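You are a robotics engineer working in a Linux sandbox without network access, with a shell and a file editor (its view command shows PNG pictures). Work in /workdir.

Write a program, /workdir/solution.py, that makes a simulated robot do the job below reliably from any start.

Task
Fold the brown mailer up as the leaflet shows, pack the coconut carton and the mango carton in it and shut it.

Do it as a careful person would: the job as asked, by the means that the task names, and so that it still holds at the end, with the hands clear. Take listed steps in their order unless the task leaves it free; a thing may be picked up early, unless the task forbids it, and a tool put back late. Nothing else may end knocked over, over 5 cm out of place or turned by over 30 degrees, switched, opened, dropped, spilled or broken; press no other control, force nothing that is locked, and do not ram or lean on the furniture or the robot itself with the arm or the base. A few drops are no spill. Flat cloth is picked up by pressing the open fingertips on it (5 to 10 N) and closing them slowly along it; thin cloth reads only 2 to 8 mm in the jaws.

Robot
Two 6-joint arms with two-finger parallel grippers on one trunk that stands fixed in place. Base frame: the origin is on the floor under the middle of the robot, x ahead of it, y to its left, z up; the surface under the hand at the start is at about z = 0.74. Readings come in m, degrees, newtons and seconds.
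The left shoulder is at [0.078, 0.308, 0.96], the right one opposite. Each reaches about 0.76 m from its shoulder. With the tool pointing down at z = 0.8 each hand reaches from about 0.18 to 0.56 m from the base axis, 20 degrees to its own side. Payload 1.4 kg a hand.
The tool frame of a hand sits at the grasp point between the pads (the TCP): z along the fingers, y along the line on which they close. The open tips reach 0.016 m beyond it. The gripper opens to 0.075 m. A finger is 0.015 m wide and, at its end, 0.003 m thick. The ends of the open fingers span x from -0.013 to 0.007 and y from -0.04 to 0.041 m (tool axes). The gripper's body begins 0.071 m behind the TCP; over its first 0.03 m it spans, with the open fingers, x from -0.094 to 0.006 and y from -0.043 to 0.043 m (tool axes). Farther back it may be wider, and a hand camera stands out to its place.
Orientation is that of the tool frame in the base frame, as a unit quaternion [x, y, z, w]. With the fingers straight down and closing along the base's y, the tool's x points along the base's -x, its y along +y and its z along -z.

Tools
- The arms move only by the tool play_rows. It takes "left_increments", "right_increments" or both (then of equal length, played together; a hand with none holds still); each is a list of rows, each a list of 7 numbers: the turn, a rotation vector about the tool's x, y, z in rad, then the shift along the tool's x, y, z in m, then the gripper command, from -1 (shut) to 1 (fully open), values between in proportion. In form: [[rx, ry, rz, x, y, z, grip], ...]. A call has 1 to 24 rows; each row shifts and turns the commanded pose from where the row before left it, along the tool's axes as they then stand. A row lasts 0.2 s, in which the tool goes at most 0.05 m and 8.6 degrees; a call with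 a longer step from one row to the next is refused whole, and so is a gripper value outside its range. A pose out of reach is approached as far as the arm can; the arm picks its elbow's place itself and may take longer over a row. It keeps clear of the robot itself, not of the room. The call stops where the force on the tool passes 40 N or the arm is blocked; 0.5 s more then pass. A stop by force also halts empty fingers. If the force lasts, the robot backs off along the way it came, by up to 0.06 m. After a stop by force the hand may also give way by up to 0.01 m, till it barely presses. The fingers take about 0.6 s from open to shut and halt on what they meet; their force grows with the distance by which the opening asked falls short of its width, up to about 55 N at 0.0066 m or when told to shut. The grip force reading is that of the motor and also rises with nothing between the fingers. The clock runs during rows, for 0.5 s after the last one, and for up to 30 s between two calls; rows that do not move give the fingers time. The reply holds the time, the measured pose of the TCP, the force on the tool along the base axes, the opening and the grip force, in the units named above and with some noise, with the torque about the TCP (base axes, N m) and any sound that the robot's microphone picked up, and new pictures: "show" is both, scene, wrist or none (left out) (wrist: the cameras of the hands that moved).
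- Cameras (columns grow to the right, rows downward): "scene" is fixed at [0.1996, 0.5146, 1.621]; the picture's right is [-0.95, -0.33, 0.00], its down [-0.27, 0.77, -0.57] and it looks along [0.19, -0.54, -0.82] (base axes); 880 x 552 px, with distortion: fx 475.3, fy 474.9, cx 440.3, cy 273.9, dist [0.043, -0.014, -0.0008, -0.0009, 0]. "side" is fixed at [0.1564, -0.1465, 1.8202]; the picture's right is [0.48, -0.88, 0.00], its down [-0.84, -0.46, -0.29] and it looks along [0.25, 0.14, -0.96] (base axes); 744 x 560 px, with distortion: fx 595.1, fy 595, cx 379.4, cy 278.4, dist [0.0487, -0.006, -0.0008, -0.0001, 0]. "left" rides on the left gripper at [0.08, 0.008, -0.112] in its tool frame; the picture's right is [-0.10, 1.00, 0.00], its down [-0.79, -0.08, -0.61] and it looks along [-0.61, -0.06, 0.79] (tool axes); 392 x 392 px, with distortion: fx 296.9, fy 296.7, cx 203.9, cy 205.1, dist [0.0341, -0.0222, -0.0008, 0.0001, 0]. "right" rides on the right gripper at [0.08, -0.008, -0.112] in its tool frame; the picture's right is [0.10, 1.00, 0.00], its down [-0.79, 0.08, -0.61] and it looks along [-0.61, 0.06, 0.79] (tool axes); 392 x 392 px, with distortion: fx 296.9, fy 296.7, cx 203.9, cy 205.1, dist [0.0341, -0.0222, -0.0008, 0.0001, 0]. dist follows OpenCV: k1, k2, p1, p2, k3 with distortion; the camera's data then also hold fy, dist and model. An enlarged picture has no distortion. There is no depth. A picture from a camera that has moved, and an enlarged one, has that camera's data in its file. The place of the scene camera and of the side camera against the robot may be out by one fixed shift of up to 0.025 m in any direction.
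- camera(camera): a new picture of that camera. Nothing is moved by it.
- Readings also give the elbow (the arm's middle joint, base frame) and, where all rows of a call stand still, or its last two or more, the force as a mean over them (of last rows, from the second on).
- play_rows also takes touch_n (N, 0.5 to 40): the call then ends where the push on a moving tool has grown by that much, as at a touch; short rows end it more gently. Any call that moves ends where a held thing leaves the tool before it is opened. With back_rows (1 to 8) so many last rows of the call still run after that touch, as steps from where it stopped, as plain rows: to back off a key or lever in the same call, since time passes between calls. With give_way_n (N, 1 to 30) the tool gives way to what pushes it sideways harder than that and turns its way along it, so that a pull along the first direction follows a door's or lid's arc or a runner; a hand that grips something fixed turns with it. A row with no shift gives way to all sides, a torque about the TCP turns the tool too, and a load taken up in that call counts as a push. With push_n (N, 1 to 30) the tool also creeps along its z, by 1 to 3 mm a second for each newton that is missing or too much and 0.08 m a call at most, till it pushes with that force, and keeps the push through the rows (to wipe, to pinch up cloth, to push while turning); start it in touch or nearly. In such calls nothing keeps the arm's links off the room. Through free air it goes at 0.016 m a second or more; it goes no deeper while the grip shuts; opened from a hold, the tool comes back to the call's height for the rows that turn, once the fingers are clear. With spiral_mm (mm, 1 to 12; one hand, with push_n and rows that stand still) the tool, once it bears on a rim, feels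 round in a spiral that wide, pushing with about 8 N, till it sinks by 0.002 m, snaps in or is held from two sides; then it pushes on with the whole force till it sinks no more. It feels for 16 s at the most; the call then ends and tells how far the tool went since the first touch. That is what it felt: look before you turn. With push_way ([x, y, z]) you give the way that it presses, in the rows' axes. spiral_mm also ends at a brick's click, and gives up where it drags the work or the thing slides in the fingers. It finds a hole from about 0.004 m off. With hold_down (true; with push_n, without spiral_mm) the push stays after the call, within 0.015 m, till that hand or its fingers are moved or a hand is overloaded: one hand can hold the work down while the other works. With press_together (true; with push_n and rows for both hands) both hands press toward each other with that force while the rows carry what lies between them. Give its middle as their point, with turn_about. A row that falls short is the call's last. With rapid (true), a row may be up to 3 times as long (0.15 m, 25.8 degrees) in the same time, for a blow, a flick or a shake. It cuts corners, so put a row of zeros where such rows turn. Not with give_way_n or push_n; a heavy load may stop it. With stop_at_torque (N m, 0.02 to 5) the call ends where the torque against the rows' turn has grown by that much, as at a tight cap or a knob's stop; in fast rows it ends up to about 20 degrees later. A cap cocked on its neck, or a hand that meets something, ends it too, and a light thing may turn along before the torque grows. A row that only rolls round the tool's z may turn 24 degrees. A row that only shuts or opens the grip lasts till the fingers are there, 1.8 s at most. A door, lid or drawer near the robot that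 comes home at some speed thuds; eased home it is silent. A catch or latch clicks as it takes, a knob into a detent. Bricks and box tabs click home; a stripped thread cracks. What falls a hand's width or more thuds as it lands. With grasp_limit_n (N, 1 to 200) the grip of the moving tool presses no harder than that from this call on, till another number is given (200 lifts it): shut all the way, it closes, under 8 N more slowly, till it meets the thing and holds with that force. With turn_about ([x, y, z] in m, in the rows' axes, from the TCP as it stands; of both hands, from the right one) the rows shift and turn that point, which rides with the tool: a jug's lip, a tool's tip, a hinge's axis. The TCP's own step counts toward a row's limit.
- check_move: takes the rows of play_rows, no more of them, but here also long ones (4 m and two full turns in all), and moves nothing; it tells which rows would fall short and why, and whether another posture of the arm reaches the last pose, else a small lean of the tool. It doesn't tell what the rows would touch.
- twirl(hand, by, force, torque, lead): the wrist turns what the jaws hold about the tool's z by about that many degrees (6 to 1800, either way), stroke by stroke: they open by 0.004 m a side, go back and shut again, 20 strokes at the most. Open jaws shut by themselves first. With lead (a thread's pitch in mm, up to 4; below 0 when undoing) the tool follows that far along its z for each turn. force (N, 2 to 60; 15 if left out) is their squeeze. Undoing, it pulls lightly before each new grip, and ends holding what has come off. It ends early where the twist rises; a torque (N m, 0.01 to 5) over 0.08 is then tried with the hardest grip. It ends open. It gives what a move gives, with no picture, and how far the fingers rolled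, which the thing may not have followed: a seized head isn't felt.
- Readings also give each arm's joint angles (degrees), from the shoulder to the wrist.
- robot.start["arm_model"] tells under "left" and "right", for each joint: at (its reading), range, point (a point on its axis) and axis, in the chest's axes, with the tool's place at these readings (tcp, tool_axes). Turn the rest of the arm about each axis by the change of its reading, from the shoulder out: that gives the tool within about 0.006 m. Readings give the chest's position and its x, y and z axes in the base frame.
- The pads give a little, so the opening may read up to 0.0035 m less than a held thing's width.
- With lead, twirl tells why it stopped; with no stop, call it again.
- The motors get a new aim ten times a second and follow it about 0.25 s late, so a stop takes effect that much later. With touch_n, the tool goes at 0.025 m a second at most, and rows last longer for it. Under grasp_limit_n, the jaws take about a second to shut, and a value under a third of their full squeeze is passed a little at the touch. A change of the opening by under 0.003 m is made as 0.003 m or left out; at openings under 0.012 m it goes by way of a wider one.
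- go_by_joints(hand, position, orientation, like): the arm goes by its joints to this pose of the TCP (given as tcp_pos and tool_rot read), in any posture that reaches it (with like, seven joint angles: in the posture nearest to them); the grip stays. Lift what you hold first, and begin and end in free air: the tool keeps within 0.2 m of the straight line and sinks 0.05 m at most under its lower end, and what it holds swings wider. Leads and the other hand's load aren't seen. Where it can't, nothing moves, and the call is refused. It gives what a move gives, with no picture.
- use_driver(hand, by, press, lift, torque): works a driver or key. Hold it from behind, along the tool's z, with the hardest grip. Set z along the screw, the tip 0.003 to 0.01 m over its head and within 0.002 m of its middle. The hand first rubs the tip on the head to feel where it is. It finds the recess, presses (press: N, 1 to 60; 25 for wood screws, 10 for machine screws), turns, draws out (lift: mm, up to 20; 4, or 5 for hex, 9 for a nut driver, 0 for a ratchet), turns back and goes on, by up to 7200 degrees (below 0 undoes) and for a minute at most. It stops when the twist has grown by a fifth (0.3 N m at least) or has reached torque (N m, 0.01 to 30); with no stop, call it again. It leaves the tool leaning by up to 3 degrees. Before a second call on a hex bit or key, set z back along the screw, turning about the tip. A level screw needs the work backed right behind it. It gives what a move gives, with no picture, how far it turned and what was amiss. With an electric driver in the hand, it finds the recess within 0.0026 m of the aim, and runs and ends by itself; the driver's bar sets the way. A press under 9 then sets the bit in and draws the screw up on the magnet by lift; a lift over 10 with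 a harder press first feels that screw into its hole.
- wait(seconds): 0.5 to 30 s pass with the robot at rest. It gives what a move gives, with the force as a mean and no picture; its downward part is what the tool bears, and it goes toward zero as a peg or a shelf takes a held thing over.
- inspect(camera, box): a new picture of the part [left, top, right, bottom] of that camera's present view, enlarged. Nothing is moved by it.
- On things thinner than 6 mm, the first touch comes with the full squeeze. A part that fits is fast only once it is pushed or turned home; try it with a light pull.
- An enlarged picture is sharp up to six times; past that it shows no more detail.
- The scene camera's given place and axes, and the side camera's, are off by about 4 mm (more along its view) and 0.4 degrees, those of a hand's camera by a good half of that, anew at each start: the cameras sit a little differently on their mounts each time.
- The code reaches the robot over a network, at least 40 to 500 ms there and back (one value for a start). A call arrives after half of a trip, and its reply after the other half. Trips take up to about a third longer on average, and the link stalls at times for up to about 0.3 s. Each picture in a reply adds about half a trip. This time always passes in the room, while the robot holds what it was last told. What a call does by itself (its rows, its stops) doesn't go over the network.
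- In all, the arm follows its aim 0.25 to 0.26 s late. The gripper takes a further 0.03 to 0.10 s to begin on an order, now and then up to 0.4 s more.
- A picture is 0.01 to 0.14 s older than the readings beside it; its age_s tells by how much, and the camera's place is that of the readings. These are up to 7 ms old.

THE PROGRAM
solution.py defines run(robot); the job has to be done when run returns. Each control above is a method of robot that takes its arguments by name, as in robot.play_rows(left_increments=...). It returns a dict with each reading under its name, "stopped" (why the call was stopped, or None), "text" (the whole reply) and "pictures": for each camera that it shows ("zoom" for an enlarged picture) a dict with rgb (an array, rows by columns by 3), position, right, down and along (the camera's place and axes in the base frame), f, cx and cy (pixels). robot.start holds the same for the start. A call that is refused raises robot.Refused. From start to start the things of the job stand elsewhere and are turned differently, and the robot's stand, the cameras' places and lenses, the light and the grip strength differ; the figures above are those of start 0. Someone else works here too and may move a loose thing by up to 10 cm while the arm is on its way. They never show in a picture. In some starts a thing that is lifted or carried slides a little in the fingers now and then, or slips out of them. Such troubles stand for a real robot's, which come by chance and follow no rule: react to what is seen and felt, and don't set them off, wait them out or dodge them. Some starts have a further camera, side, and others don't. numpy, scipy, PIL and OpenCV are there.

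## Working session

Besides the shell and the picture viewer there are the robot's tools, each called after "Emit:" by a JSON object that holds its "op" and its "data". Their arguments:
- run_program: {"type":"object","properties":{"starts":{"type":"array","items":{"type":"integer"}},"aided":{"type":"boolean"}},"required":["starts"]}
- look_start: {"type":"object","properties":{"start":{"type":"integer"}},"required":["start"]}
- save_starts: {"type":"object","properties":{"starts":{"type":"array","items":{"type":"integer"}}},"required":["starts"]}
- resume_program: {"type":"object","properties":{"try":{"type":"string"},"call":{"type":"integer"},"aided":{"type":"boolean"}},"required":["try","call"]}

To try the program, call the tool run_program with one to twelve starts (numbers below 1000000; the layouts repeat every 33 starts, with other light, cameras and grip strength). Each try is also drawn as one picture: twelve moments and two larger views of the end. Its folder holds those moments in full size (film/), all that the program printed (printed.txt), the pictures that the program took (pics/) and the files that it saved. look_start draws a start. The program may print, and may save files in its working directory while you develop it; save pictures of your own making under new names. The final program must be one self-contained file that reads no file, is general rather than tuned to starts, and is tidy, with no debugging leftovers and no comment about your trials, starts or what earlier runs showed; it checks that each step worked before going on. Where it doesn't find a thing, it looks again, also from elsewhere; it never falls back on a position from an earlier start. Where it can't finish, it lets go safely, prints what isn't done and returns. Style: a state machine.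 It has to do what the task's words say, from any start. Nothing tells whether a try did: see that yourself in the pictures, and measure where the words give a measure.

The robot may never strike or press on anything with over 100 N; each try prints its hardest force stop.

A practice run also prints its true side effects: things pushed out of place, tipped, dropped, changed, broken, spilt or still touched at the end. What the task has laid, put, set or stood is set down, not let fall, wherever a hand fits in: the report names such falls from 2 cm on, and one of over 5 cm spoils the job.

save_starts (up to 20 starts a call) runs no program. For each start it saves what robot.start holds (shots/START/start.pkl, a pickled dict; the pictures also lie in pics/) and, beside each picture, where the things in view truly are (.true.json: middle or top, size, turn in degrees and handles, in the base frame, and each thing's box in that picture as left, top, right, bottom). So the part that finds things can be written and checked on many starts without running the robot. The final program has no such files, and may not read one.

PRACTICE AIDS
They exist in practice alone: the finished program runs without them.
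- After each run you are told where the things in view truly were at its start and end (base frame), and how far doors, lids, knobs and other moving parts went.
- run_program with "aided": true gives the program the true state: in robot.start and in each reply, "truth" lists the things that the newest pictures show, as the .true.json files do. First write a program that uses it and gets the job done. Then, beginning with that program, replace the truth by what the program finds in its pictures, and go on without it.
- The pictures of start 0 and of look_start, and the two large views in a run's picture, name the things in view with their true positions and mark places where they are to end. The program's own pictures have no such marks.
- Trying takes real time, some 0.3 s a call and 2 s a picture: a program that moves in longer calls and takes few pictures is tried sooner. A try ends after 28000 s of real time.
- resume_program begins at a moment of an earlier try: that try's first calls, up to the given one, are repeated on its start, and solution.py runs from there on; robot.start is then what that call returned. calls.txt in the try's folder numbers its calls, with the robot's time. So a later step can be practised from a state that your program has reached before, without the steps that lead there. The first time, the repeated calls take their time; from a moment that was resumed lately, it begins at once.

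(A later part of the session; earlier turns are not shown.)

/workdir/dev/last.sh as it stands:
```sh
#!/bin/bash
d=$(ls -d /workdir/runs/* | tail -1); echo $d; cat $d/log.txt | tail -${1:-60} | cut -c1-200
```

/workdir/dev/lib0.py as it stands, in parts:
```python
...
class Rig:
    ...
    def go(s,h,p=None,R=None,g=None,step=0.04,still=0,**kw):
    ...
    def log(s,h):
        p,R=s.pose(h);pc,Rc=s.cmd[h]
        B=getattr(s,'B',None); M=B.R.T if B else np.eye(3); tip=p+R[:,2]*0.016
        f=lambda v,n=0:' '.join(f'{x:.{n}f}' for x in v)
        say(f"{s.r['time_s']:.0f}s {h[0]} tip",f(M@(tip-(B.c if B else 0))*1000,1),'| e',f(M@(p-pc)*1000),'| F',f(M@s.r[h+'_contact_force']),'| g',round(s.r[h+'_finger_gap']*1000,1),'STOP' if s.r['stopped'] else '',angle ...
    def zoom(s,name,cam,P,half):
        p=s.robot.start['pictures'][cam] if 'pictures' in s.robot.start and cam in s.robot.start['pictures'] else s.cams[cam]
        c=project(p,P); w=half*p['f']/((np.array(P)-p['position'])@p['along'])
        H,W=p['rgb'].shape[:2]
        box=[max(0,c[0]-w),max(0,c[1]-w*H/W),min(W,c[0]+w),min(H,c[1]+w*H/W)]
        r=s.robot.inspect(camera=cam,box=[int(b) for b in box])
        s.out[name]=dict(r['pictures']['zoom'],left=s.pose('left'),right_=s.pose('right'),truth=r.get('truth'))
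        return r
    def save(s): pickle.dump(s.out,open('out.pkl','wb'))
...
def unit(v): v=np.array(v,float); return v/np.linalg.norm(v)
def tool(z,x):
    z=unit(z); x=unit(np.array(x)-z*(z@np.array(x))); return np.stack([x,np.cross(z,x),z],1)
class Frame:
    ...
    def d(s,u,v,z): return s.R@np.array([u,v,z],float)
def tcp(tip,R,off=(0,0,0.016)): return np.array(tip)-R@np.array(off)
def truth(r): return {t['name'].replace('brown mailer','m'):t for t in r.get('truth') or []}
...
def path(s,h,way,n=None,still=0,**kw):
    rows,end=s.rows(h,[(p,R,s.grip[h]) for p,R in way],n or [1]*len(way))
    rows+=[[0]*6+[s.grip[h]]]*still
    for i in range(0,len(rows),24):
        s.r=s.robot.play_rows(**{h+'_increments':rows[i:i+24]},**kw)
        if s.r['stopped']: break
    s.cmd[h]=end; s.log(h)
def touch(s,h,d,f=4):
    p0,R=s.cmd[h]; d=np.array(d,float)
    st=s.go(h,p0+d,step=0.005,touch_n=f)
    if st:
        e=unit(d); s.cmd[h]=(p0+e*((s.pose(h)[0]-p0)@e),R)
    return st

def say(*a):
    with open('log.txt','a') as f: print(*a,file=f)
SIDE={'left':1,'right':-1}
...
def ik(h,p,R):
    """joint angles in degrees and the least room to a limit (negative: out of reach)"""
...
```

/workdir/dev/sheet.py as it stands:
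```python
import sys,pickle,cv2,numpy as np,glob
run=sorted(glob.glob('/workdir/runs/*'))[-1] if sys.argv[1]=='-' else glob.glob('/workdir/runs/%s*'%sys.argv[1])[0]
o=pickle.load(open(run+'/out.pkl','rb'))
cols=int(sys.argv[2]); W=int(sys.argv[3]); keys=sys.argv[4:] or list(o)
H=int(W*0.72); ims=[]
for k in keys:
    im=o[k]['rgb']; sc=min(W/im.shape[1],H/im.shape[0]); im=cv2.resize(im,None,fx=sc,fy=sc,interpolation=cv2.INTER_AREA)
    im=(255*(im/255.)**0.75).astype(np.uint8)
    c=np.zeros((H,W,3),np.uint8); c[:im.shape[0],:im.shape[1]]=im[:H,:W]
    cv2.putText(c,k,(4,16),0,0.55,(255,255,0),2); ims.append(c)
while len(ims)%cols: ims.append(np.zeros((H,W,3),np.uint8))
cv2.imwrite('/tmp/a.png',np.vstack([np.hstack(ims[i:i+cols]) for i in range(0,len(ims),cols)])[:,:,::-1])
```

Emit:
{"op": "run_program", "data": {"starts": [0], "aided": true}}

```text
start 0: the program ran to its end; ended at 60 s after 25 calls; force stops 0; side effects: mailer is still touched; picture: runs/008_start0/film.png
truly, at the start (base frame, m): brown mailer middle [0.341, -0.045, 0.741], turned -112.0 degrees; coconut carton middle [0.597, 0.165, 0.75], turned 138.0 degrees; brown mailer inside top [0.345, -0.047, 0.743], turned -112.0 degrees; mango carton middle [0.528, -0.393, 0.75], turned 57.0 degrees; brown mailer left inner wall middle [0.414, 0.135, 0.741], turned to 0.0 degrees (shut 90.0, open 0.0); brown mailer right inner wall middle [0.269, -0.225, 0.741], turned to 0.0 degrees (shut 90.0, open 0.0); brown mailer left front ear middle [0.304, 0.094, 0.741], turned to -0.0 degrees (shut 90.0, open 0.0); brown mailer left wall top middle [0.401, 0.103, 0.741], turned to 0.0 degrees (shut 90.0, open 0.0); brown mailer right wall top middle [0.282, -0.193, 0.741],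 turned to 0.0 degrees (shut 90.0, open 0.0); brown mailer left outer wall middle [0.388, 0.071, 0.741], turned to -0.0 degrees (shut 90.0, open 0.0); brown mailer right back ear middle [0.379, -0.184, 0.741], turned to 0.0 degrees (shut 90.0, open 0.0)
truly, at the end (base frame, m): brown mailer middle [0.349, -0.042, 0.741], turned -114.0 degrees; coconut carton middle [0.597, 0.165, 0.75], turned 138.0 degrees; brown mailer inside top [0.353, -0.043, 0.743], turned -114.0 degrees; mango carton middle [0.528, -0.393, 0.75], turned 57.0 degrees; brown mailer right outer wall middle [0.298, -0.156, 0.742], turned to 0.0 degrees (shut 90.0, open 0.0); brown mailer right back ear middle [0.381, -0.182, 0.742], turned to 0.0 degrees (shut 90.0, open 0.0); brown mailer right wall top middle [0.284, -0.188, 0.742], turned to -0.0 degrees (shut 90.0, open 0.0); brown mailer back wall middle [0.429, -0.078, 0.741], turned to 0.0 degrees (shut 90.0, open 0.0); brown mailer front wall middle [0.269, -0.006, 0.742], turned to 0.6 degrees (shut 90.0, open 0.0); brown mailer right front ear middle [0.223, -0.111, 0.742], turned to 0.0 degrees (shut 90.0, open 0.0); brown mailer left front ear middle [0.317, 0.099, 0.742], turned to 0.0 degrees (shut 90.0, open 0.0); brown mailer right inner wall middle [0.27, -0.219, 0.742], turned to -0.0 degrees (shut 90.0, open 0.0); brown mailer right lid wing middle [0.465, -0.209, 0.742], turned to 0.0 degrees (shut 90.0, open 0.0); brown mailer left outer wall middle [0.4, 0.072, 0.742], turned to 0.1 degrees (shut 90.0, open 0.0); brown mailer lid middle [0.508, -0.113, 0.741], turned to -0.0 degrees (shut 90.0, open 0.0); brown mailer left wall top middle [0.414, 0.104, 0.742], turned to 0.0 degrees (shut 90.0, open 0.0)
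truly, parts that move: brown mailer left inner wall turns from 90 (shut) to 0 (open) degrees: 0 at the start, 0 to 0 on the way, -0 at the end; brown mailer right inner wall turns from 90 (shut) to 0 (open) degrees: 0 at the start, 0 to 0 on the way, -0 at the end; brown mailer left front ear turns from 90 (shut) to 0 (open) degrees: -0 at the start, -0 to -0 on the way, 0 at the end; brown mailer left wall top turns from 90 (shut) to 0 (open) degrees: 0 at the start, 0 to 0 on the way, 0 at the end; brown mailer right wall top turns from 90 (shut) to 0 (open) degrees: 0 at the start, 0 to 0 on the way, -0 at the end; brown mailer left outer wall turns from 90 (shut) to 0 (open) degrees: -0 at the start, -0 to 0.1 on the way, 0.1 at the end; brown mailer right back ear turns from 90 (shut) to 0 (open) degrees: 0 at the start, 0 to 0 on the way, 0 at the end; brown mailer right outer wall turns from 90 (shut) to 0 (open) degrees: -0 at the start, -0 to -0 on the way, 0 at the end
```

```bash
cd /workdir; dev/last.sh; python3 dev/sheet.py - 3 420
```

```text
/workdir/runs/008_start0
3s r tip 76.0 18.5 116.8 | e 6 -1 -3 | F 1 -1 -1 | g 0.0  [341 -45 741 -112/0] 
5s r tip 78.3 15.4 19.1 | e 8 -4 -1 | F 0 -1 0 | g 0.0  [341 -45 741 -112/0] 
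7s r tip 72.1 19.0 3.6 | e 2 -1 24 | F 0 1 3 | g 0.0 STOP [341 -45 741 -112/0] 
9s r tip 72.1 19.4 3.8 | e 2 -1 0 | F 1 1 4 | g 0.0  [341 -45 741 -112/0] 
chest axes: [[1.0, 0.0, 0.0001], [0.0, 1.0, 0.0], [-0.0001, 0.0, 1.0]]
13s l tip -47.4 -101.8 76.2 | e 1 -4 1 | F -2 -2 0 | g 75.0  [341 -45 741 -112/0] 
14s l tip -50.2 -104.7 20.3 | e -2 -6 3 | F 1 -1 1 | g 75.0  [341 -45 741 -112/0] 
16s l tip -47.2 -101.3 6.1 | e 1 -3 19 | F 3 1 5 | g 75.0 STOP [341 -45 741 -112/0] 
z0 0.9367196141324712
18s l tip -49.8 -80.8 5.4 | e -2 -8 -1 | F -1 -3 1 | g 75.0  [345 -45 741 -114/0] 
18s r tip 71.3 19.6 2.8 | e 1 -0 -1 | F 5 -1 16 | g 0.0  [345 -45 741 -114/0] 
21s l tip -47.8 -78.7 13.0 | e 0 -3 -3 | F 0 -1 -1 | g 75.0  [346 -45 741 -114/0] 
fold 25
22s l tip -47.0 -75.5 25.7 | e 1 -3 -3 | F 0 0 -2 | g 75.0  [346 -45 741 -114/0] 
24s l tip -47.3 -77.7 16.7 | e 1 -2 1 | F 1 -0 2 | g 75.0  [346 -45 741 -114/0] 
fold 45
26s l tip -48.8 -65.4 40.0 | e -1 -4 -3 | F -1 0 -5 | g 75.0  [347 -43 741 -114/0] 
29s l tip -46.9 -77.1 17.2 | e 1 -1 1 | F 0 0 0 | g 75.0  [347 -42 741 -114/0] 
fold 90
32s l tip -61.9 -51.9 50.5 | e -13 -29 -5 | F -3 -10 -9 | g 74.5  [347 -41 741 -114/0] 
36s l tip -49.1 -77.2 17.5 | e -1 -2 1 | F -0 -0 1 | g 75.0  [344 -38 741 -114/0] 
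fold 125
39s l tip -60.4 -52.0 49.8 | e -12 -57 2 | F -2 -10 -7 | g 74.3  [345 -37 741 -114/0] 
43s l tip -50.4 -100.1 39.0 | e -2 -24 23 | F 0 2 -1 | g 75.0  [346 -39 741 -114/0] 
fold 165
47s l tip -53.8 -41.6 79.1 | e -5 -67 58 | F -6 -19 24 | g 73.5  [349 -42 741 -114/0] 
53s l tip -47.8 -121.3 69.1 | e 0 -45 53 | F 0 -0 1 | g 75.0  [349 -42 741 -114/0] 
53s r tip 52.6 17.9 2.8 | e -16 -2 -2 | F -1 -2 11 | g 0.0  [349 -42 741 -114/0] 
59s l tip -47.8 -121.3 68.8 | e 0 -45 53 | F -1 -1 0 | g 75.0  [349 -42 741 -114/0] 
81.30608701705933
```

View /tmp/a.png

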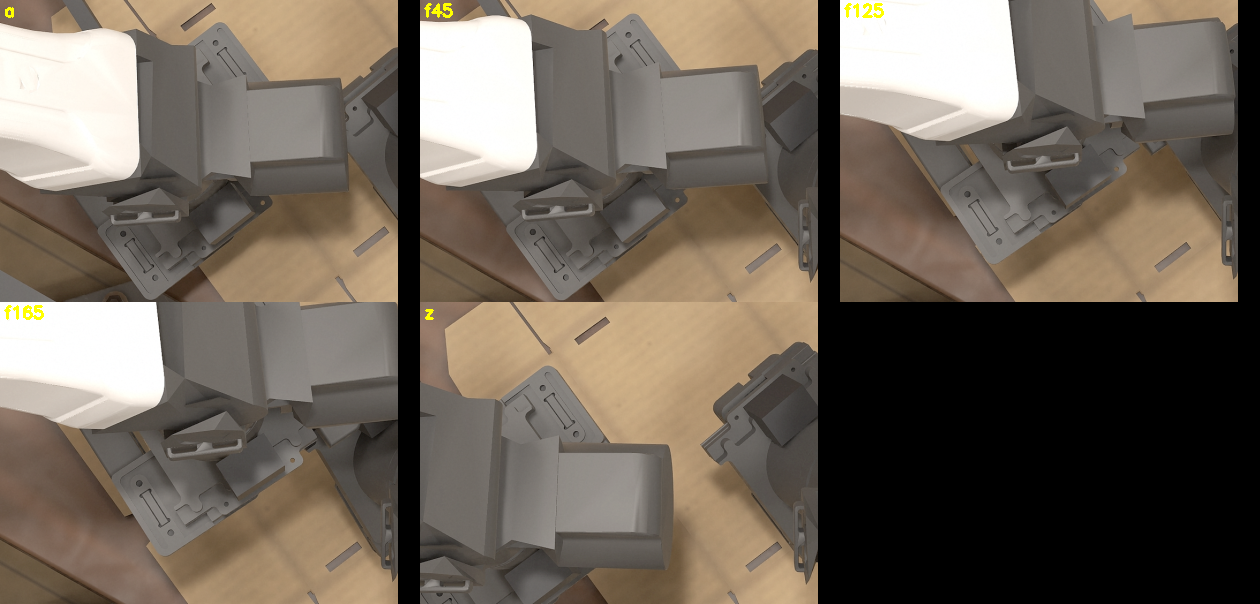

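```bash
cd /workdir; cat dev/lib0.py > solution.py; cat >> solution.py <<'E'
def run(robot):
    t0=time.time()
    s=Rig(robot)
    m=truth(robot.start)['m']; B=s.B=Frame(m['centre'],m['yaw'])
    L,R_='left','right'
    Rr=tool(B.d(-0.7,0,-1),B.d(0,-1,0))
    s.go(R_,tcp(B(55,0,120),Rr),Rr,g=-1)
    s.go(R_,tcp(B(55,0,20),Rr),Rr)
    touch(s,R_,[0,0,-0.04])
    s.go(R_,still=5,push_n=12,hold_down=True,push_way=list(Rr.T@[0,0,-1.]))
    t=np.radians(10); Rl=tool(B.d(np.sin(t),0,-np.cos(t)),B.d(0,-1,0))
    off=np.array([-0.003,-0.0375*np.sign(Rl[:,1]@B.d(1,0,0)),0.016])
    P=lambda u,z: tcp(B(u,0,z),Rl,off)
    s.go(L,P(-245,70),Rl,g=1)
    s.go(L,P(-245,12),Rl)
    touch(s,L,[0,0,-0.03],3)
    z0=(s.cmd[L][0]+Rl@off)[2]*1000-740
    say('z0',z0)
    s.go(L,P(-210,z0),step=0.005,still=1); s.log(R_)
    s.zoom('a','side',B(-150,0,30),0.12)
    path(s,L,[(P(-210,z0+z),Rl) for z in (3,6,9,12,16,20)],still=1)
    path(s,L,[(P(-210+u,z0+20+u*0.3),Rl) for u in (5,10,15,20)],still=1)
    s.zoom('b','side',B(-150,0,30),0.12)
    t=np.radians(40); Rl=tool(B.d(np.sin(t),0,-np.cos(t)),B.d(0,-1,0))
    s.go(L,P(-185,30),Rl)
    path(s,L,[(P(-93-r*np.cos(a),r*np.sin(a)),Rl) for r,a in [(90,0.4),(80,0.5),(70,0.6),(60,0.7)]],still=1)
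    s.zoom('c','side',B(-150,0,30),0.12)
    s.go(L,P(-220,20),Rl,still=2)
    s.go(L,g=-1,still=3); off[1]=0
    s.go(L,P(-220,8),Rl)
    s.zoom('d','side',B(-150,0,30),0.12)
    def arc(a0,a1,r=50):
        path(s,L,[(P(-93-r*np.cos(a),r*np.sin(a)),Rl) for a in np.radians(np.linspace(a0,a1,int(abs(a1-a0)/10)+2))],still=1)
    if truth(s.r)['m left outer wall']['now']>6:
      s.go(L,P(-143,10),Rl,step=0.02)
      for a in (60,90,120,150):
        say('fold',a)
        arc(12,a)
        if a>100: s.zoom('f%d'%a,'side',B(-100,0,30),0.15)
        arc(a,12)
    s.log(R_)
    s.r=robot.wait(seconds=5); s.log(L)
    s.zoom('z','side',B(-100,0,30),0.15)
    s.save(); say(time.time()-t0)
E
```

```text
(no output)
```

Emit:
{"op": "run_program", "data": {"starts": [0], "aided": true}}

```text
start 0: the program ran to its end; ended at 39 s after 21 calls; force stops 0; side effects: mailer is still touched; picture: runs/009_start0/film.png
truly, at the start (base frame, m): brown mailer middle [0.341, -0.045, 0.741], turned -112.0 degrees; coconut carton middle [0.597, 0.165, 0.75], turned 138.0 degrees; brown mailer inside top [0.345, -0.047, 0.743], turned -112.0 degrees; mango carton middle [0.528, -0.393, 0.75], turned 57.0 degrees; brown mailer left inner wall middle [0.414, 0.135, 0.741], turned to 0.0 degrees (shut 90.0, open 0.0); brown mailer right inner wall middle [0.269, -0.225, 0.741], turned to 0.0 degrees (shut 90.0, open 0.0); brown mailer left front ear middle [0.304, 0.094, 0.741], turned to -0.0 degrees (shut 90.0, open 0.0); brown mailer left wall top middle [0.401, 0.103, 0.741], turned to 0.0 degrees (shut 90.0, open 0.0); brown mailer right wall top middle [0.282, -0.193, 0.741], turned to 0.0 degrees (shut 90.0, open 0.0); brown mailer left outer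 wall middle [0.388, 0.071, 0.741], turned to -0.0 degrees (shut 90.0, open 0.0); brown mailer right back ear middle [0.379, -0.184, 0.741], turned to 0.0 degrees (shut 90.0, open 0.0)
truly, at the end (base frame, m): brown mailer middle [0.329, -0.073, 0.741], turned -112.0 degrees; coconut carton middle [0.597, 0.165, 0.75], turned 138.0 degrees; brown mailer inside top [0.333, -0.074, 0.743], turned -112.0 degrees; mango carton middle [0.528, -0.393, 0.75], turned 57.0 degrees; brown mailer left inner wall middle [0.403, 0.107, 0.742], turned to 0.5 degrees (shut 90.0, open 0.0); brown mailer front wall middle [0.248, -0.04, 0.742], turned to 0.1 degrees (shut 90.0, open 0.0); brown mailer back wall middle [0.411, -0.106, 0.741], turned to 0.0 degrees (shut 90.0, open 0.0); brown mailer right outer wall middle [0.282, -0.188, 0.742], turned to 0.1 degrees (shut 90.0, open 0.0); brown mailer left wall top middle [0.39, 0.075, 0.742], turned to 0.3 degrees (shut 90.0, open 0.0); brown mailer right front ear middle [0.205, -0.146, 0.742], turned to 0.2 degrees (shut 90.0, open 0.0); brown mailer right back ear middle [0.366, -0.212, 0.742], turned to 0.2 degrees (shut 90.0, open 0.0); brown mailer right wall top middle [0.269, -0.221, 0.742], turned to -0.1 degrees (shut 90.0, open 0.0); brown mailer left outer wall middle [0.377, 0.043, 0.741], turned to -0.0 degrees (shut 90.0, open 0.0); brown mailer left front ear middle [0.293, 0.066, 0.742], turned to 0.2 degrees (shut 90.0, open 0.0); brown mailer left back ear middle [0.453, 0.001, 0.742], turned to 0.5 degrees (shut 90.0, open 0.0); brown mailer right inner wall middle [0.256, -0.252, 0.742], turned to -0.1 degrees (shut 90.0, open 0.0)
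truly, parts that move: brown mailer left inner wall turns from 90 (shut) to 0 (open) degrees: 0 at the start, 0 to 12.6 on the way, 0.5 at the end; brown mailer right inner wall turns from 90 (shut) to 0 (open) degrees: 0 at the start, -0.1 to 0 on the way, -0.1 at the end; brown mailer left front ear turns from 90 (shut) to 0 (open) degrees: -0 at the start, -0 to 0.2 on the way, 0.2 at the end; brown mailer left wall top turns from 90 (shut) to 0 (open) degrees: 0 at the start, 0 to 11.9 on the way, 0.3 at the end; brown mailer right wall top turns from 90 (shut) to 0 (open) degrees: 0 at the start, -0.1 to 0 on the way, -0.1 at the end; brown mailer left outer wall turns from 90 (shut) to 0 (open) degrees: -0 at the start, -0 to 3.3 on the way, -0 at the end; brown mailer right back ear turns from 90 (shut) to 0 (open) degrees: 0 at the start, 0 to 0.2 on the way, 0.2 at the end; brown mailer right outer wall turns from 90 (shut) to 0 (open) degrees: -0 at the start, -0 to 0.1 on the way, 0.1 at the end
```

```bash
cd /workdir; dev/last.sh; python3 dev/sheet.py - 3 420
```

```text
/workdir/runs/009_start0
3s r tip 61.9 -4.6 115.9 | e 7 -4 -4 | F -0 1 0 | g 0.0  [341 -45 741 -112/0] 
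5s r tip 61.6 -6.1 18.4 | e 6 -6 -1 | F -0 -1 0 | g 0.0  [341 -45 741 -112/0] 
7s r tip 54.8 -1.4 2.8 | e -0 -1 23 | F 0 0 -2 | g 0.0 STOP [342 -43 741 -112/0] 
9s r tip 46.8 -2.5 0.4 | e -7 -2 -3 | F 5 -0 14 | g 0.0  [344 -34 741 -112/0] 
12s l tip -211.4 -4.6 78.1 | e -3 -2 2 | F 1 -2 1 | g 75.0  [344 -32 741 -112/0] 
13s l tip -210.0 -7.4 22.4 | e -2 -4 4 | F 1 -0 0 | g 75.0  [344 -32 741 -112/0] 
15s l tip -209.4 -4.1 5.9 | e -1 -1 17 | F -1 -2 1 | g 75.0 STOP [345 -32 741 -112/0] 
z0 -0.5687307107051538
18s l tip -191.9 -4.4 3.7 | e -18 -1 -2 | F -6 -2 -0 | g 75.0  [345 -32 741 -112/0] 
18s r tip 45.5 -2.4 0.4 | e -9 -2 -3 | F 5 -0 13 | g 0.0  [345 -32 741 -112/0] 
20s l tip -191.0 -4.3 20.8 | e -17 -1 -5 | F -5 2 -1 | g 75.0  [345 -32 741 -112/0] leinwa=4 leouwa=3 lewato=4
22s l tip -184.8 -4.5 27.6 | e -30 -1 -4 | F -11 0 2 | g 75.0  [345 -32 741 -112/0] leinwa=12 lewato=12
24s l tip -194.0 -4.9 34.9 | e -35 -2 -17 | F -11 -4 3 | g 75.0  [345 -32 741 -112/0] leinwa=7 lewato=7
26s l tip -145.4 -2.3 42.5 | e -33 1 -19 | F -13 2 2 | g 75.0  [328 -76 741 -112/0] leinwa=10 lewato=9
29s l tip -193.2 -2.0 43.2 | e -2 1 -1 | F 2 -3 0 | g 75.0  [329 -73 741 -112/0] 
31s l tip -193.5 -2.4 43.0 | e -2 1 -1 | F 0 -4 1 | g 0.0  [329 -73 741 -112/0] 
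32s l tip -219.5 -4.0 9.2 | e 1 -1 1 | F 0 -2 1 | g 0.0  [329 -73 741 -112/0] 
32s r tip 46.5 -2.1 0.2 | e -8 -2 -3 | F 5 1 13 | g 0.0  [329 -73 741 -112/0] 
39s l tip -220.5 -3.5 8.3 | e -1 -1 0 | F 1 -2 1 | g 0.0  [329 -73 741 -112/0] 
58.1312415599823
```

View /tmp/a.png

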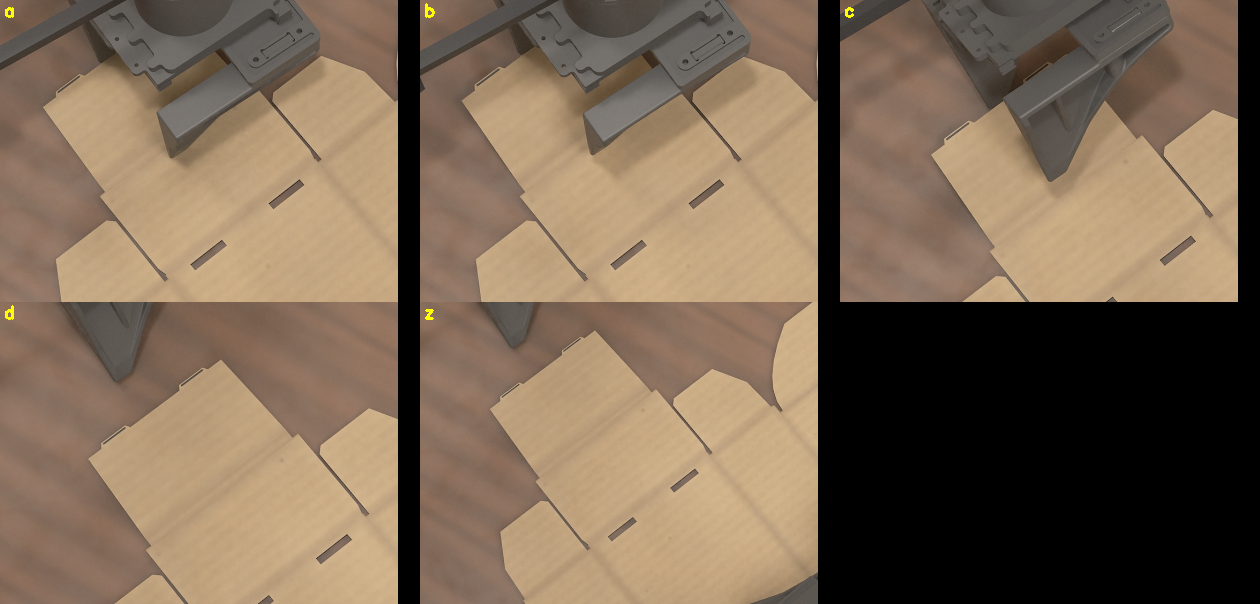

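```bash
cd /workdir; cat > dev/model.py <<'E'
"""offline geometry: hand, arm, card; viewer"""
import numpy as np, cv2
from scipy.spatial import ConvexHull, cKDTree
from scipy.spatial.transform import Rotation as Rot
exec(open('/workdir/dev/lib0.py').read())
def box(x,y,z): return np.array([[a,b,c] for a in x for b in y for c in z],float)
def cyl(p,q,r,n=10):
    p,q=np.array(p,float),np.array(q,float); d=unit(q-p); a=unit(np.cross(d,[.3,.5,.81])); b=np.cross(d,a)
    ring=[r*(a*np.cos(t)+b*np.sin(t)) for t in np.arange(n)*2*np.pi/n]
    return np.array([c+k for c in(p,q) for k in ring])
FING=[(0,-5,3),(8,-13,4),(30,-36,8),(42,-50,14),(60,-76,22),(68,-94,25),(78,-94,25)]
def hand_parts(gap,h='left'):
    P={}
    for sg in(1,-1):
        for i,(a,b) in enumerate(zip(FING,FING[1:])):
            P['f%+d_%d'%(sg,i)]=np.array([[x,sg*(gap/2+y),16-s] for s,lo,th in(a,b) for x in(lo,6.5) for y in(0,th)],float)
    P['body']=box((-94,6),(-46,46),(-101,-62))
    P['motor']=cyl((-44,0,-101),(-44,0,-200),31)
    P['plug']=box((-98,-70),(-15,15),(-135,-105))
    P['cam']=box((76,104),np.array((-14,14))+8*SIDE[h],(-138,-108))
    P['stalk']=cyl((-15,0,-135),(85,8*SIDE[h],-125),6,6)
    return {k:v/1000 for k,v in P.items()}
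def arm_parts(h,p,R,gap):
    P={k:p+v@R.T for k,v in hand_parts(gap,h).items()}
    q,room=ik(h,p,R); sg=SIDE[h]
    a=np.radians(-sg*q[0]); e=np.array([np.cos(a),np.sin(a),0]); l=np.array([-e[1],e[0],0]); Z=np.array([0,0,1.])
    d=lambda ang: e*np.sin(np.radians(ang))+Z*np.cos(np.radians(ang))
    S=np.array([0.06,0.3*sg,0.96])+0.02*e; E=S+0.264*d(q[1]); J=E+0.2522*d(q[1]+q[2]-13.77)
    n=d(q[1]+q[2]+q[3]); W=J+0.074*n; a5=d(q[1]+q[2]+q[3]-90)
    P['upper']=cyl(S,E,0.038); P['fore']=cyl(E,J,0.036); P['j4']=cyl(J-l*0.036,J+l*0.036,0.036)
    P['j5']=cyl(W+a5*0.03,W+a5*0.10,0.032); P['j45']=cyl(J,W+a5*0.06,0.03)
    return P
T=2.6
def mir(pts): return [(-x,y) for x,y in pts]
# name: parent, hinge point, axis, outline (flat, mm)
def panels():
    D={'base':(None,None,None,[(-93,-56.5),(93,-56.5),(93,56.5),(-93,56.5)]),
    'front':('base',(0,-56.5),(-1,0),[(-91,-56.5),(-91,-120),(91,-120),(91,-56.5)]),
    'back':('base',(0,56.5),(1,0),[(-91,56.5),(91,56.5),(91,119.5),(-91,119.5)]),
    'lid':('back',(0,119.5),(1,0),[(-83,119.5),(83,119.5),(83,229),(-83,229)]),
    'tuck':('lid',(0,229),(1,0),[(-78,229),(78,229),(78,266),(72,280),(58,286),(-58,286),(-72,280),(-78,266)])}
    for n,sg in(('R',1),('L',-1)):
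        f=(lambda p:p) if sg>0 else mir
        D['out'+n]=('base',(93*sg,0),(0,-sg),f([(93,-58),(156.5,-58),(156.5,58),(93,58)]))
        D['top'+n]=('out'+n,(156.5*sg,0),(0,-sg),f([(156.5,-54),(163,-54),(163,54),(156.5,54)]))
        D['in'+n]=('top'+n,(163*sg,0),(0,-sg),f([(163,-54),(224.5,-51),(224.5,51),(163,54)]))
        D['fe'+n]=('front',(89.5*sg,0),(0,-sg),f([(89.5,-60),(89.5,-118),(118,-116),(142.5,-101),(142.5,-64),(139,-60)]))
        D['be'+n]=('back',(89.5*sg,0),(0,-sg),f([(89.5,60),(139,60),(142.5,64),(142.5,101),(118,116),(89.5,118)]))
        D['w'+n]=('lid',(82*sg,0),(0,-sg),f([(82,122),(96,125),(110,134),(124,149),(136.5,169),(136.5,204),(82,223)]))
    return D
PAN=panels()
def card_frames(ang):
    F={}
    for n,(par,hp,ax,_) in PAN.items():
        if par is None: F[n]=(np.eye(3),np.zeros(3)); continue
        Rp,tp=F[par]; c=np.array([*hp,T/2]); Q=Rot.from_rotvec(np.radians(ang.get(n,0))*np.array([*ax,0.])).as_matrix()
        F[n]=(Rp@Q,tp+Rp@(c-Q@c))
    return F
def card_parts(B,ang):
    F=card_frames(ang); out={}
    for n,(_,_,_,o) in PAN.items():
        R,t=F[n]; P=np.array([[x,y,z] for x,y in o for z in(0,T)])@R.T+t
        out[n]=B.c+P@B.R.T/1000
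    return out
def sep(A,B,it=60):
    """distance between two convex point sets (0 if they overlap)"""
    w=A.mean(0)-B.mean(0); S=[]
    for _ in range(it):
        s=A[np.argmin(A@w)]-B[np.argmax(B@w)]
        nw=np.linalg.norm(w)
        if S and nw*nw-w@s<1e-5*nw: return nw
        S.append(s); M=np.array(S)
        from scipy.optimize import nnls
        x,_=nnls(np.vstack([M.T,np.ones(len(M))]),np.array([0,0,0,1.])); x/=x.sum(); w=x@M
        S=[p for p,k in zip(S,x) if k>1e-9]
        if np.linalg.norm(w)<1e-5: return 0.
    return np.linalg.norm(w)
def clearance(P,Q,lim=0.03):
    res=[]
    cb=lambda A:(A.min(0),A.max(0))
    PB={k:cb(v) for k,v in P.items()};QB={k:cb(v) for k,v in Q.items()}
    for a,A in P.items():
        for b,Bq in Q.items():
            if np.linalg.norm(np.maximum(0,np.maximum(PB[a][0]-QB[b][1],QB[b][0]-PB[a][1])))>lim: continue
            d=sep(A,Bq)
            if d<lim: res.append((round(d*1000),a,b))
    return sorted(res)
def render(groups,centre,az,el,size=420,half=0.22):
    az,el=np.radians([az,el]); f=-np.array([np.cos(az)*np.cos(el),np.sin(az)*np.cos(el),np.sin(el)])
    r=unit(np.cross(f,[0,0,1])); d=np.cross(f,r); M=np.stack([r,d,f])
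    im=np.full((size,size,3),235,np.uint8); zb=np.full((size,size),1e9); idb=np.full((size,size),-1); k=0
    for parts,col in groups:
        for name,P in parts.items():
            k+=1; Q=(P-centre)@M.T; Q[:,:2]=Q[:,:2]/half*size/2+size/2
            H=ConvexHull(P,qhull_options='QJ')
            for tri,eq in zip(H.simplices,H.equations):
                nn=M@eq[:3]
                if nn[2]>-1e-3: continue
                t=Q[tri]; x0,y0=np.maximum(t[:,:2].min(0).astype(int),0); x1,y1=np.minimum(t[:,:2].max(0).astype(int)+2,size)
                if x1<=x0 or y1<=y0: continue
                m=np.zeros((y1-y0,x1-x0),np.uint8); cv2.fillConvexPoly(m,np.round((t[:,:2]-[x0,y0])*8).astype(np.int32),1,shift=3)
                yy,xx=np.mgrid[y0:y1,x0:x1]; sc=half*2/size
                z=np.clip(t[0,2]-((xx-t[0,0])*nn[0]+(yy-t[0,1])*nn[1])*sc/nn[2],t[:,2].min(),t[:,2].max())
                w=(m>0)&(z<zb[y0:y1,x0:x1]); zb[y0:y1,x0:x1][w]=z[w]; idb[y0:y1,x0:x1][w]=k if name[0]!='f' or name[1] not in '+-' else 1000+ord(name[1])
                im[y0:y1,x0:x1][w]=np.array(col)*(0.45+0.55*abs(nn@unit([.3,.6,.75])))
    e=(idb!=np.roll(idb,1,0))|(idb!=np.roll(idb,1,1)); im[e]=0
    return im
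def view(B,ang,hands,views=((200,35),(180,0),(90,0)),size=380,half=0.2,cz=60):
    g=[(card_parts(B,ang),(90,170,230))]+[(arm_parts(h,*v),(230,150,120) if h=='left' else (130,220,130)) for h,v in hands.items()]
    return np.hstack([render(g,B(0,0,cz),a,e,size,half) for a,e in views])
E
cat > /tmp/t.py <<'E'
import sys;sys.path.insert(0,'/workdir/dev')
from model import *
B=Frame([0.341,-0.045],-112)
def rep(hands,ang):
    A={h:arm_parts(h,*v) for h,v in hands.items()}
    print([ (h,ik(h,*v[:2])[0].round(),round(ik(h,*v[:2])[1])) for h,v in hands.items()],clearance(A['left'],A['right'])[:3])
    return view(B,ang,hands)
Rr=tool(B.d(-0.5,0,-1),B.d(1,0,0)); t=np.radians(8); Rl=tool(B.d(0,np.sin(t),-np.cos(t)),B.d(-1,0,0))
a=rep({'right':(tcp(B(71,19,3),Rr),Rr,0),'left':(tcp(B(-55,-52,50),Rl),Rl,75)},{'front':60})
Rr=tool(B.d(0,0,-1),B.d(-0.7,-0.7,0)); t=np.radians(10);Rl=tool(B.d(np.sin(t),0,-np.cos(t)),B.d(0,-1,0))
b=rep({'right':(tcp(B(55,0,3),Rr),Rr,0),'left':(tcp(B(-55,0,30),Rl),Rl,0)},{'outL':140})
cv2.imwrite('/tmp/a.png',np.vstack([a,b]))
E
python3 /tmp/t.py
```

```text
[('right', array([ 29.,  23., 136.,  -1., 106., -36.]), 39), ('left', array([ 55.,  31., 107.,  35.,  94.,  57.]), 53)] [(0, 'body', 'body'), (0, 'f+1_4', 'body'), (0, 'f+1_5', 'body')]
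[('right', array([ 30.,  31., 121.,  28.,  90.,  97.]), 21), ('left', array([ 38.,  50.,  80.,  48.,  80., -17.]), 40)] [(25, 'body', 'j5')]
```

View /tmp/a.png

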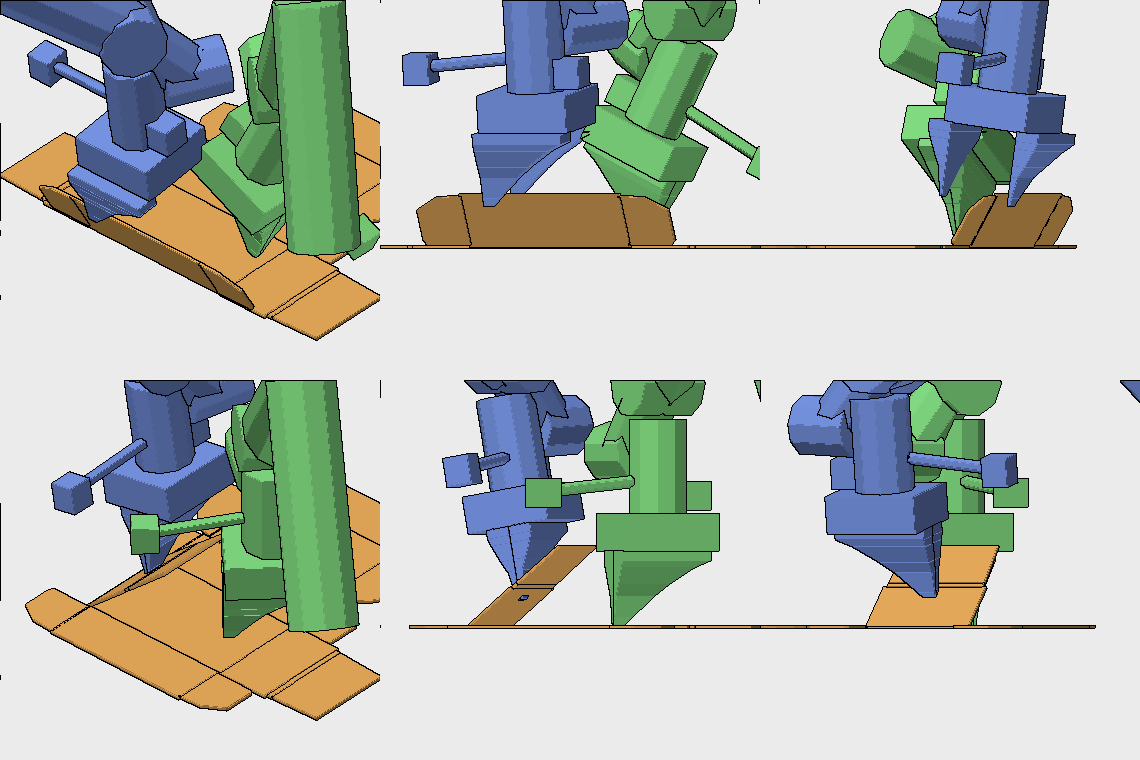

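```bash
cd /workdir; cat dev/lib0.py > solution.py; cat >> solution.py <<'E'
def run(robot):
    t0=time.time()
    s=Rig(robot)
    m=truth(robot.start)['m']; B=s.B=Frame(m['centre'],m['yaw'])
    L,R_='left','right'
    Rr=tool(B.d(0,0,-1),B.d(-0.7,-0.7,0))
    s.go(R_,tcp(B(62,0,120),Rr),Rr,g=-1)
    s.go(R_,tcp(B(62,0,20),Rr),Rr)
    touch(s,R_,[0,0,-0.04])
    s.go(R_,still=5,push_n=14,hold_down=True)
    m=truth(s.r)['m']; B=s.B=Frame(m['centre'],m['yaw'])
    t=np.radians(15); Rl=tool(B.d(np.sin(t),0,-np.cos(t)),B.d(0,-1,0))
    off=np.array([-0.003,-0.0375*np.sign(Rl[:,1]@B.d(1,0,0)),0.016])
    P=lambda u,z: tcp(B(u,0,z),Rl,off)
    s.go(L,P(-242,70),Rl,g=1)
    s.go(L,P(-242,12),Rl)
    touch(s,L,[0,0,-0.03],3)
    z0=(s.cmd[L][0]+Rl@off)[2]*1000-740
    say('z0',z0)
    s.go(L,P(-205,z0),step=0.005,still=1)
    s.zoom('a','side',B(-150,0,30),0.12)
    def arc(a0,a1,r=50,da=10,r1=None):
        A=np.linspace(a0,a1,int(abs(a1-a0)/da)+2)
        path(s,L,[(P(-93-q*np.cos(a),z0+q*np.sin(a)),Rl) for a,q in zip(np.radians(A),np.linspace(r,r1 or r,len(A)))],still=1)
    arc(0,10,112,2,116)
    arc(10,30,116,4)
    arc(30,50,116,4,110)
    s.zoom('b','side',B(-150,0,30),0.14)
    arc(50,70,110,5,100)
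    s.go(L,g=-1,still=3); 
    s.zoom('c','side',B(-130,0,30),0.14)
    off[1]=0
    s.go(L,P(-260,70),Rl,still=2)
    s.go(L,P(-260,8),Rl)
    s.zoom('d','side',B(-150,0,30),0.14)
    if truth(s.r)['m left outer wall']['now']>3:
      t=np.radians(50); Rl=tool(B.d(np.sin(t),0,-np.cos(t)),B.d(0,-1,0))
      s.go(L,P(-260,8),Rl)
      s.go(L,P(-143,8),Rl,step=0.02)
      for a in (60,90,115,140):
        say('fold',a)
        arc(10,a)
        if a>100: s.zoom('f%d'%a,'side',B(-100,0,30),0.15)
        arc(a,10)
    s.log(R_)
    s.r=robot.wait(seconds=5); s.log(L)
    s.zoom('z','side',B(-100,0,30),0.15)
    s.save(); say(time.time()-t0)
E
```

```text
(no output)
```

Emit:
{"op": "run_program", "data": {"starts": [0], "aided": true}}

```text
start 0: the program ran to its end; ended at 43 s after 21 calls; force stops 0; side effects: mailer is still touched; picture: runs/010_start0/film.png
truly, at the start (base frame, m): brown mailer middle [0.341, -0.045, 0.741], turned -112.0 degrees; coconut carton middle [0.597, 0.165, 0.75], turned 138.0 degrees; brown mailer inside top [0.345, -0.047, 0.743], turned -112.0 degrees; mango carton middle [0.528, -0.393, 0.75], turned 57.0 degrees; brown mailer left inner wall middle [0.414, 0.135, 0.741], turned to 0.0 degrees (shut 90.0, open 0.0); brown mailer right inner wall middle [0.269, -0.225, 0.741], turned to 0.0 degrees (shut 90.0, open 0.0); brown mailer left front ear middle [0.304, 0.094, 0.741], turned to -0.0 degrees (shut 90.0, open 0.0); brown mailer left wall top middle [0.401, 0.103, 0.741], turned to 0.0 degrees (shut 90.0, open 0.0); brown mailer right wall top middle [0.282, -0.193, 0.741], turned to 0.0 degrees (shut 90.0, open 0.0); brown mailer left outer wall middle [0.388, 0.071, 0.741], turned to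 -0.0 degrees (shut 90.0, open 0.0); brown mailer right back ear middle [0.379, -0.184, 0.741], turned to 0.0 degrees (shut 90.0, open 0.0)
truly, at the end (base frame, m): brown mailer middle [0.341, -0.045, 0.741], turned -112.0 degrees; coconut carton middle [0.597, 0.165, 0.75], turned 138.0 degrees; brown mailer inside top [0.345, -0.046, 0.743], turned -112.0 degrees; mango carton middle [0.528, -0.393, 0.75], turned 57.0 degrees; brown mailer right outer wall middle [0.295, -0.161, 0.742], turned to 0.0 degrees (shut 90.0, open 0.0); brown mailer left inner wall middle [0.414, 0.135, 0.746], turned to -1.6 degrees (shut 90.0, open 0.0); brown mailer right wall top middle [0.282, -0.193, 0.742], turned to -0.0 degrees (shut 90.0, open 0.0); brown mailer right front ear middle [0.218, -0.119, 0.742], turned to 0.0 degrees (shut 90.0, open 0.0); brown mailer right back ear middle [0.379, -0.184, 0.741], turned to 0.0 degrees (shut 90.0, open 0.0); brown mailer front wall middle [0.26, -0.012, 0.742], turned to 0.0 degrees (shut 90.0, open 0.0); brown mailer left wall top middle [0.401, 0.103, 0.742], turned to 8.3 degrees (shut 90.0, open 0.0); brown mailer back wall middle [0.423, -0.078, 0.741], turned to 0.0 degrees (shut 90.0, open 0.0); brown mailer right inner wall middle [0.269, -0.225, 0.742], turned to -0.0 degrees (shut 90.0, open 0.0); brown mailer left outer wall middle [0.388, 0.071, 0.741], turned to -0.0 degrees (shut 90.0, open 0.0); brown mailer left front ear middle [0.304, 0.094, 0.742], turned to -0.0 degrees (shut 90.0, open 0.0); brown mailer left back ear middle [0.465, 0.029, 0.742], turned to 0.0 degrees (shut 90.0, open 0.0)
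truly, parts that move: brown mailer left inner wall turns from 90 (shut) to 0 (open) degrees: 0 at the start, -1.6 to 11.3 on the way, -1.6 at the end; brown mailer right inner wall turns from 90 (shut) to 0 (open) degrees: 0 at the start, 0 to 0 on the way, -0 at the end; brown mailer left front ear turns from 90 (shut) to 0 (open) degrees: -0 at the start, -0 to -0 on the way, -0 at the end; brown mailer left wall top turns from 90 (shut) to 0 (open) degrees: 0 at the start, 0 to 12.2 on the way, 8.3 at the end; brown mailer right wall top turns from 90 (shut) to 0 (open) degrees: 0 at the start, 0 to 0 on the way, -0 at the end; brown mailer left outer wall turns from 90 (shut) to 0 (open) degrees: -0 at the start, -0 to 12.7 on the way, -0 at the end; brown mailer right back ear turns from 90 (shut) to 0 (open) degrees: 0 at the start, 0 to 0 on the way, 0 at the end; brown mailer right outer wall turns from 90 (shut) to 0 (open) degrees: -0 at the start, -0 to -0 on the way, 0 at the end
```

```bash
cd /workdir; dev/last.sh; python3 dev/sheet.py - 4 330
```

```text
/workdir/runs/010_start0
3s r tip 65.9 -1.7 118.3 | e 4 -2 -2 | F 1 -1 -1 | g 0.0  [341 -45 741 -112/0] 
5s r tip 67.8 -3.8 21.9 | e 6 -4 2 | F 0 -1 0 | g 0.0  [341 -45 741 -112/0] 
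7s r tip 62.7 -2.1 2.0 | e 1 -2 22 | F 0 0 -0 | g 0.0 STOP [341 -45 741 -112/0] 
9s r tip 62.8 -2.3 1.5 | e 1 -2 -1 | F 1 2 11 | g 0.0  [341 -45 741 -112/0] 
12s l tip -209.9 -4.5 81.2 | e -4 -2 2 | F 1 -2 1 | g 75.0  [341 -45 741 -112/0] 
13s l tip -207.7 -7.7 26.0 | e -2 -4 4 | F 0 -1 1 | g 75.0  [341 -45 741 -112/0] 
15s l tip -208.2 -4.6 9.8 | e -2 -2 18 | F 0 3 4 | g 75.0 STOP [341 -45 741 -112/0] 
z0 0.139472588030344
18s l tip -185.9 -4.9 7.4 | e -16 -2 -2 | F -5 3 4 | g 75.0  [341 -45 741 -112/0] 
21s l tip -180.6 -4.8 24.5 | e -9 -2 -5 | F -2 -1 -1 | g 75.0  [341 -45 741 -112/0] leinwa=2 leouwa=4 lewato=2
24s l tip -167.5 -5.0 62.3 | e -10 -2 -5 | F -4 0 -1 | g 75.0  [341 -45 741 -112/0] leinwa=11 leouwa=13 lewato=12
26s l tip -129.4 -3.5 89.8 | e -2 -0 -4 | F -1 0 -2 | g 75.0  [341 -45 741 -112/0] leinwa=-2 lewato=8
29s l tip -91.8 -1.4 101.7 | e -1 2 -2 | F -0 -2 -1 | g 75.0  [341 -45 741 -112/0] leinwa=-2 lewato=8
31s l tip -92.2 -1.5 102.0 | e -1 1 -2 | F 0 1 1 | g 0.0  [341 -45 741 -112/0] leinwa=-2 lewato=8
34s l tip -261.0 -2.1 69.1 | e -1 1 -1 | F 0 -4 1 | g 0.0  [341 -45 741 -112/0] leinwa=-2 lewato=8
36s l tip -259.5 -8.2 10.0 | e 1 -5 2 | F -0 -1 1 | g 0.0  [341 -45 741 -112/0] leinwa=-2 lewato=8
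36s r tip 63.1 -2.4 0.8 | e 1 -2 -1 | F 3 1 15 | g 0.0  [341 -45 741 -112/0] leinwa=-2 lewato=8
42s l tip -259.9 -4.4 8.4 | e 0 -1 0 | F 0 -0 1 | g 0.0  [341 -45 741 -112/0] leinwa=-2 lewato=8
65.47250843048096
```

View /tmp/a.png

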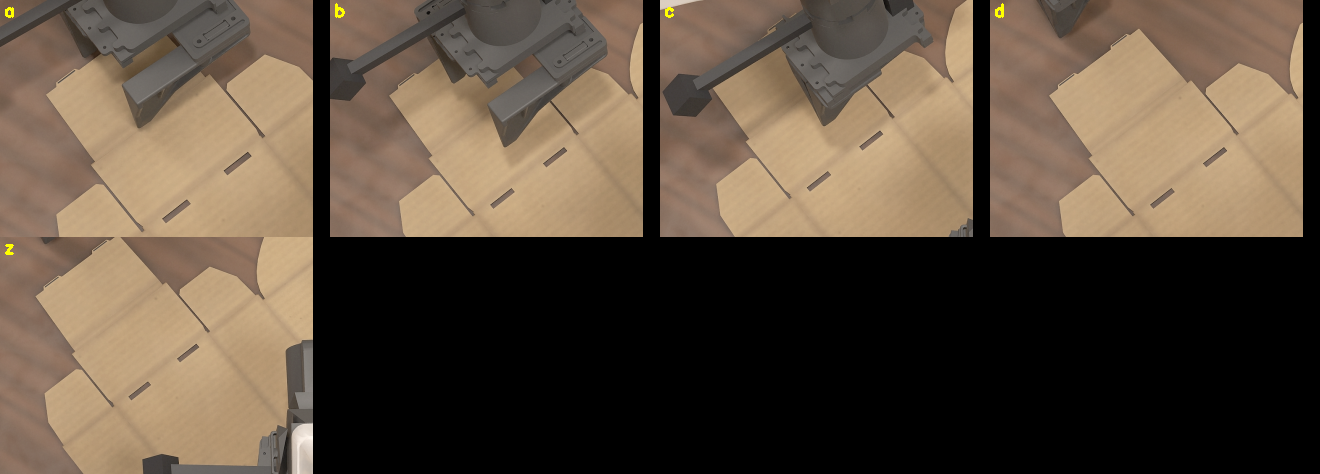

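```bash
cd /workdir; python3 - <<'E'
s=open('solution.py').read()
i=s.index("    def arc(a0"); 
s=s[:i]+'''    def arc(a0,a1,r=50,da=10,r1=None,c=-160,still=1):
        A=np.linspace(a0,a1,int(abs(a1-a0)/da)+2)
        path(s,L,[(P(c-q*np.cos(a),z0+q*np.sin(a)),Rl) for a,q in zip(np.radians(A),np.linspace(r,r1 or r,len(A)))],still=still)
    arc(0,20,45,4,50)
    arc(20,40,50,4,52)
    arc(40,55,52,4,54)
    arc(55,70,54,4,56)
    s.zoom('b','side',B(-150,0,30),0.14)
    s.go(L,P(-250,70),Rl,g=-1,still=2)
    off[1]=0
    t=np.radians(45); Rl=tool(B.d(np.sin(t),0,-np.cos(t)),B.d(0,-1,0))
    s.go(L,P(-250,10),Rl)
    s.go(L,P(-250,5),Rl,step=0.002,still=1)
    T=truth(s.r)
    if T['m left wall top']['now']+T['m left inner wall']['now']>9:
      s.go(L,P(-212,5),Rl,step=0.01)
      for a in (60,100,135,165):
        say('fold',a)
        arc(10,a,45)
        if a>130: s.zoom('f%d'%a,'side',B(-140,0,30),0.13)
        arc(a,10,45)
      s.r=robot.wait(seconds=8); s.log(L)
      s.zoom('z','side',B(-100,0,30),0.15)
    s.save(); say(time.time()-t0)
'''
open('solution.py','w').write(s)
E
```

```text
(no output)
```

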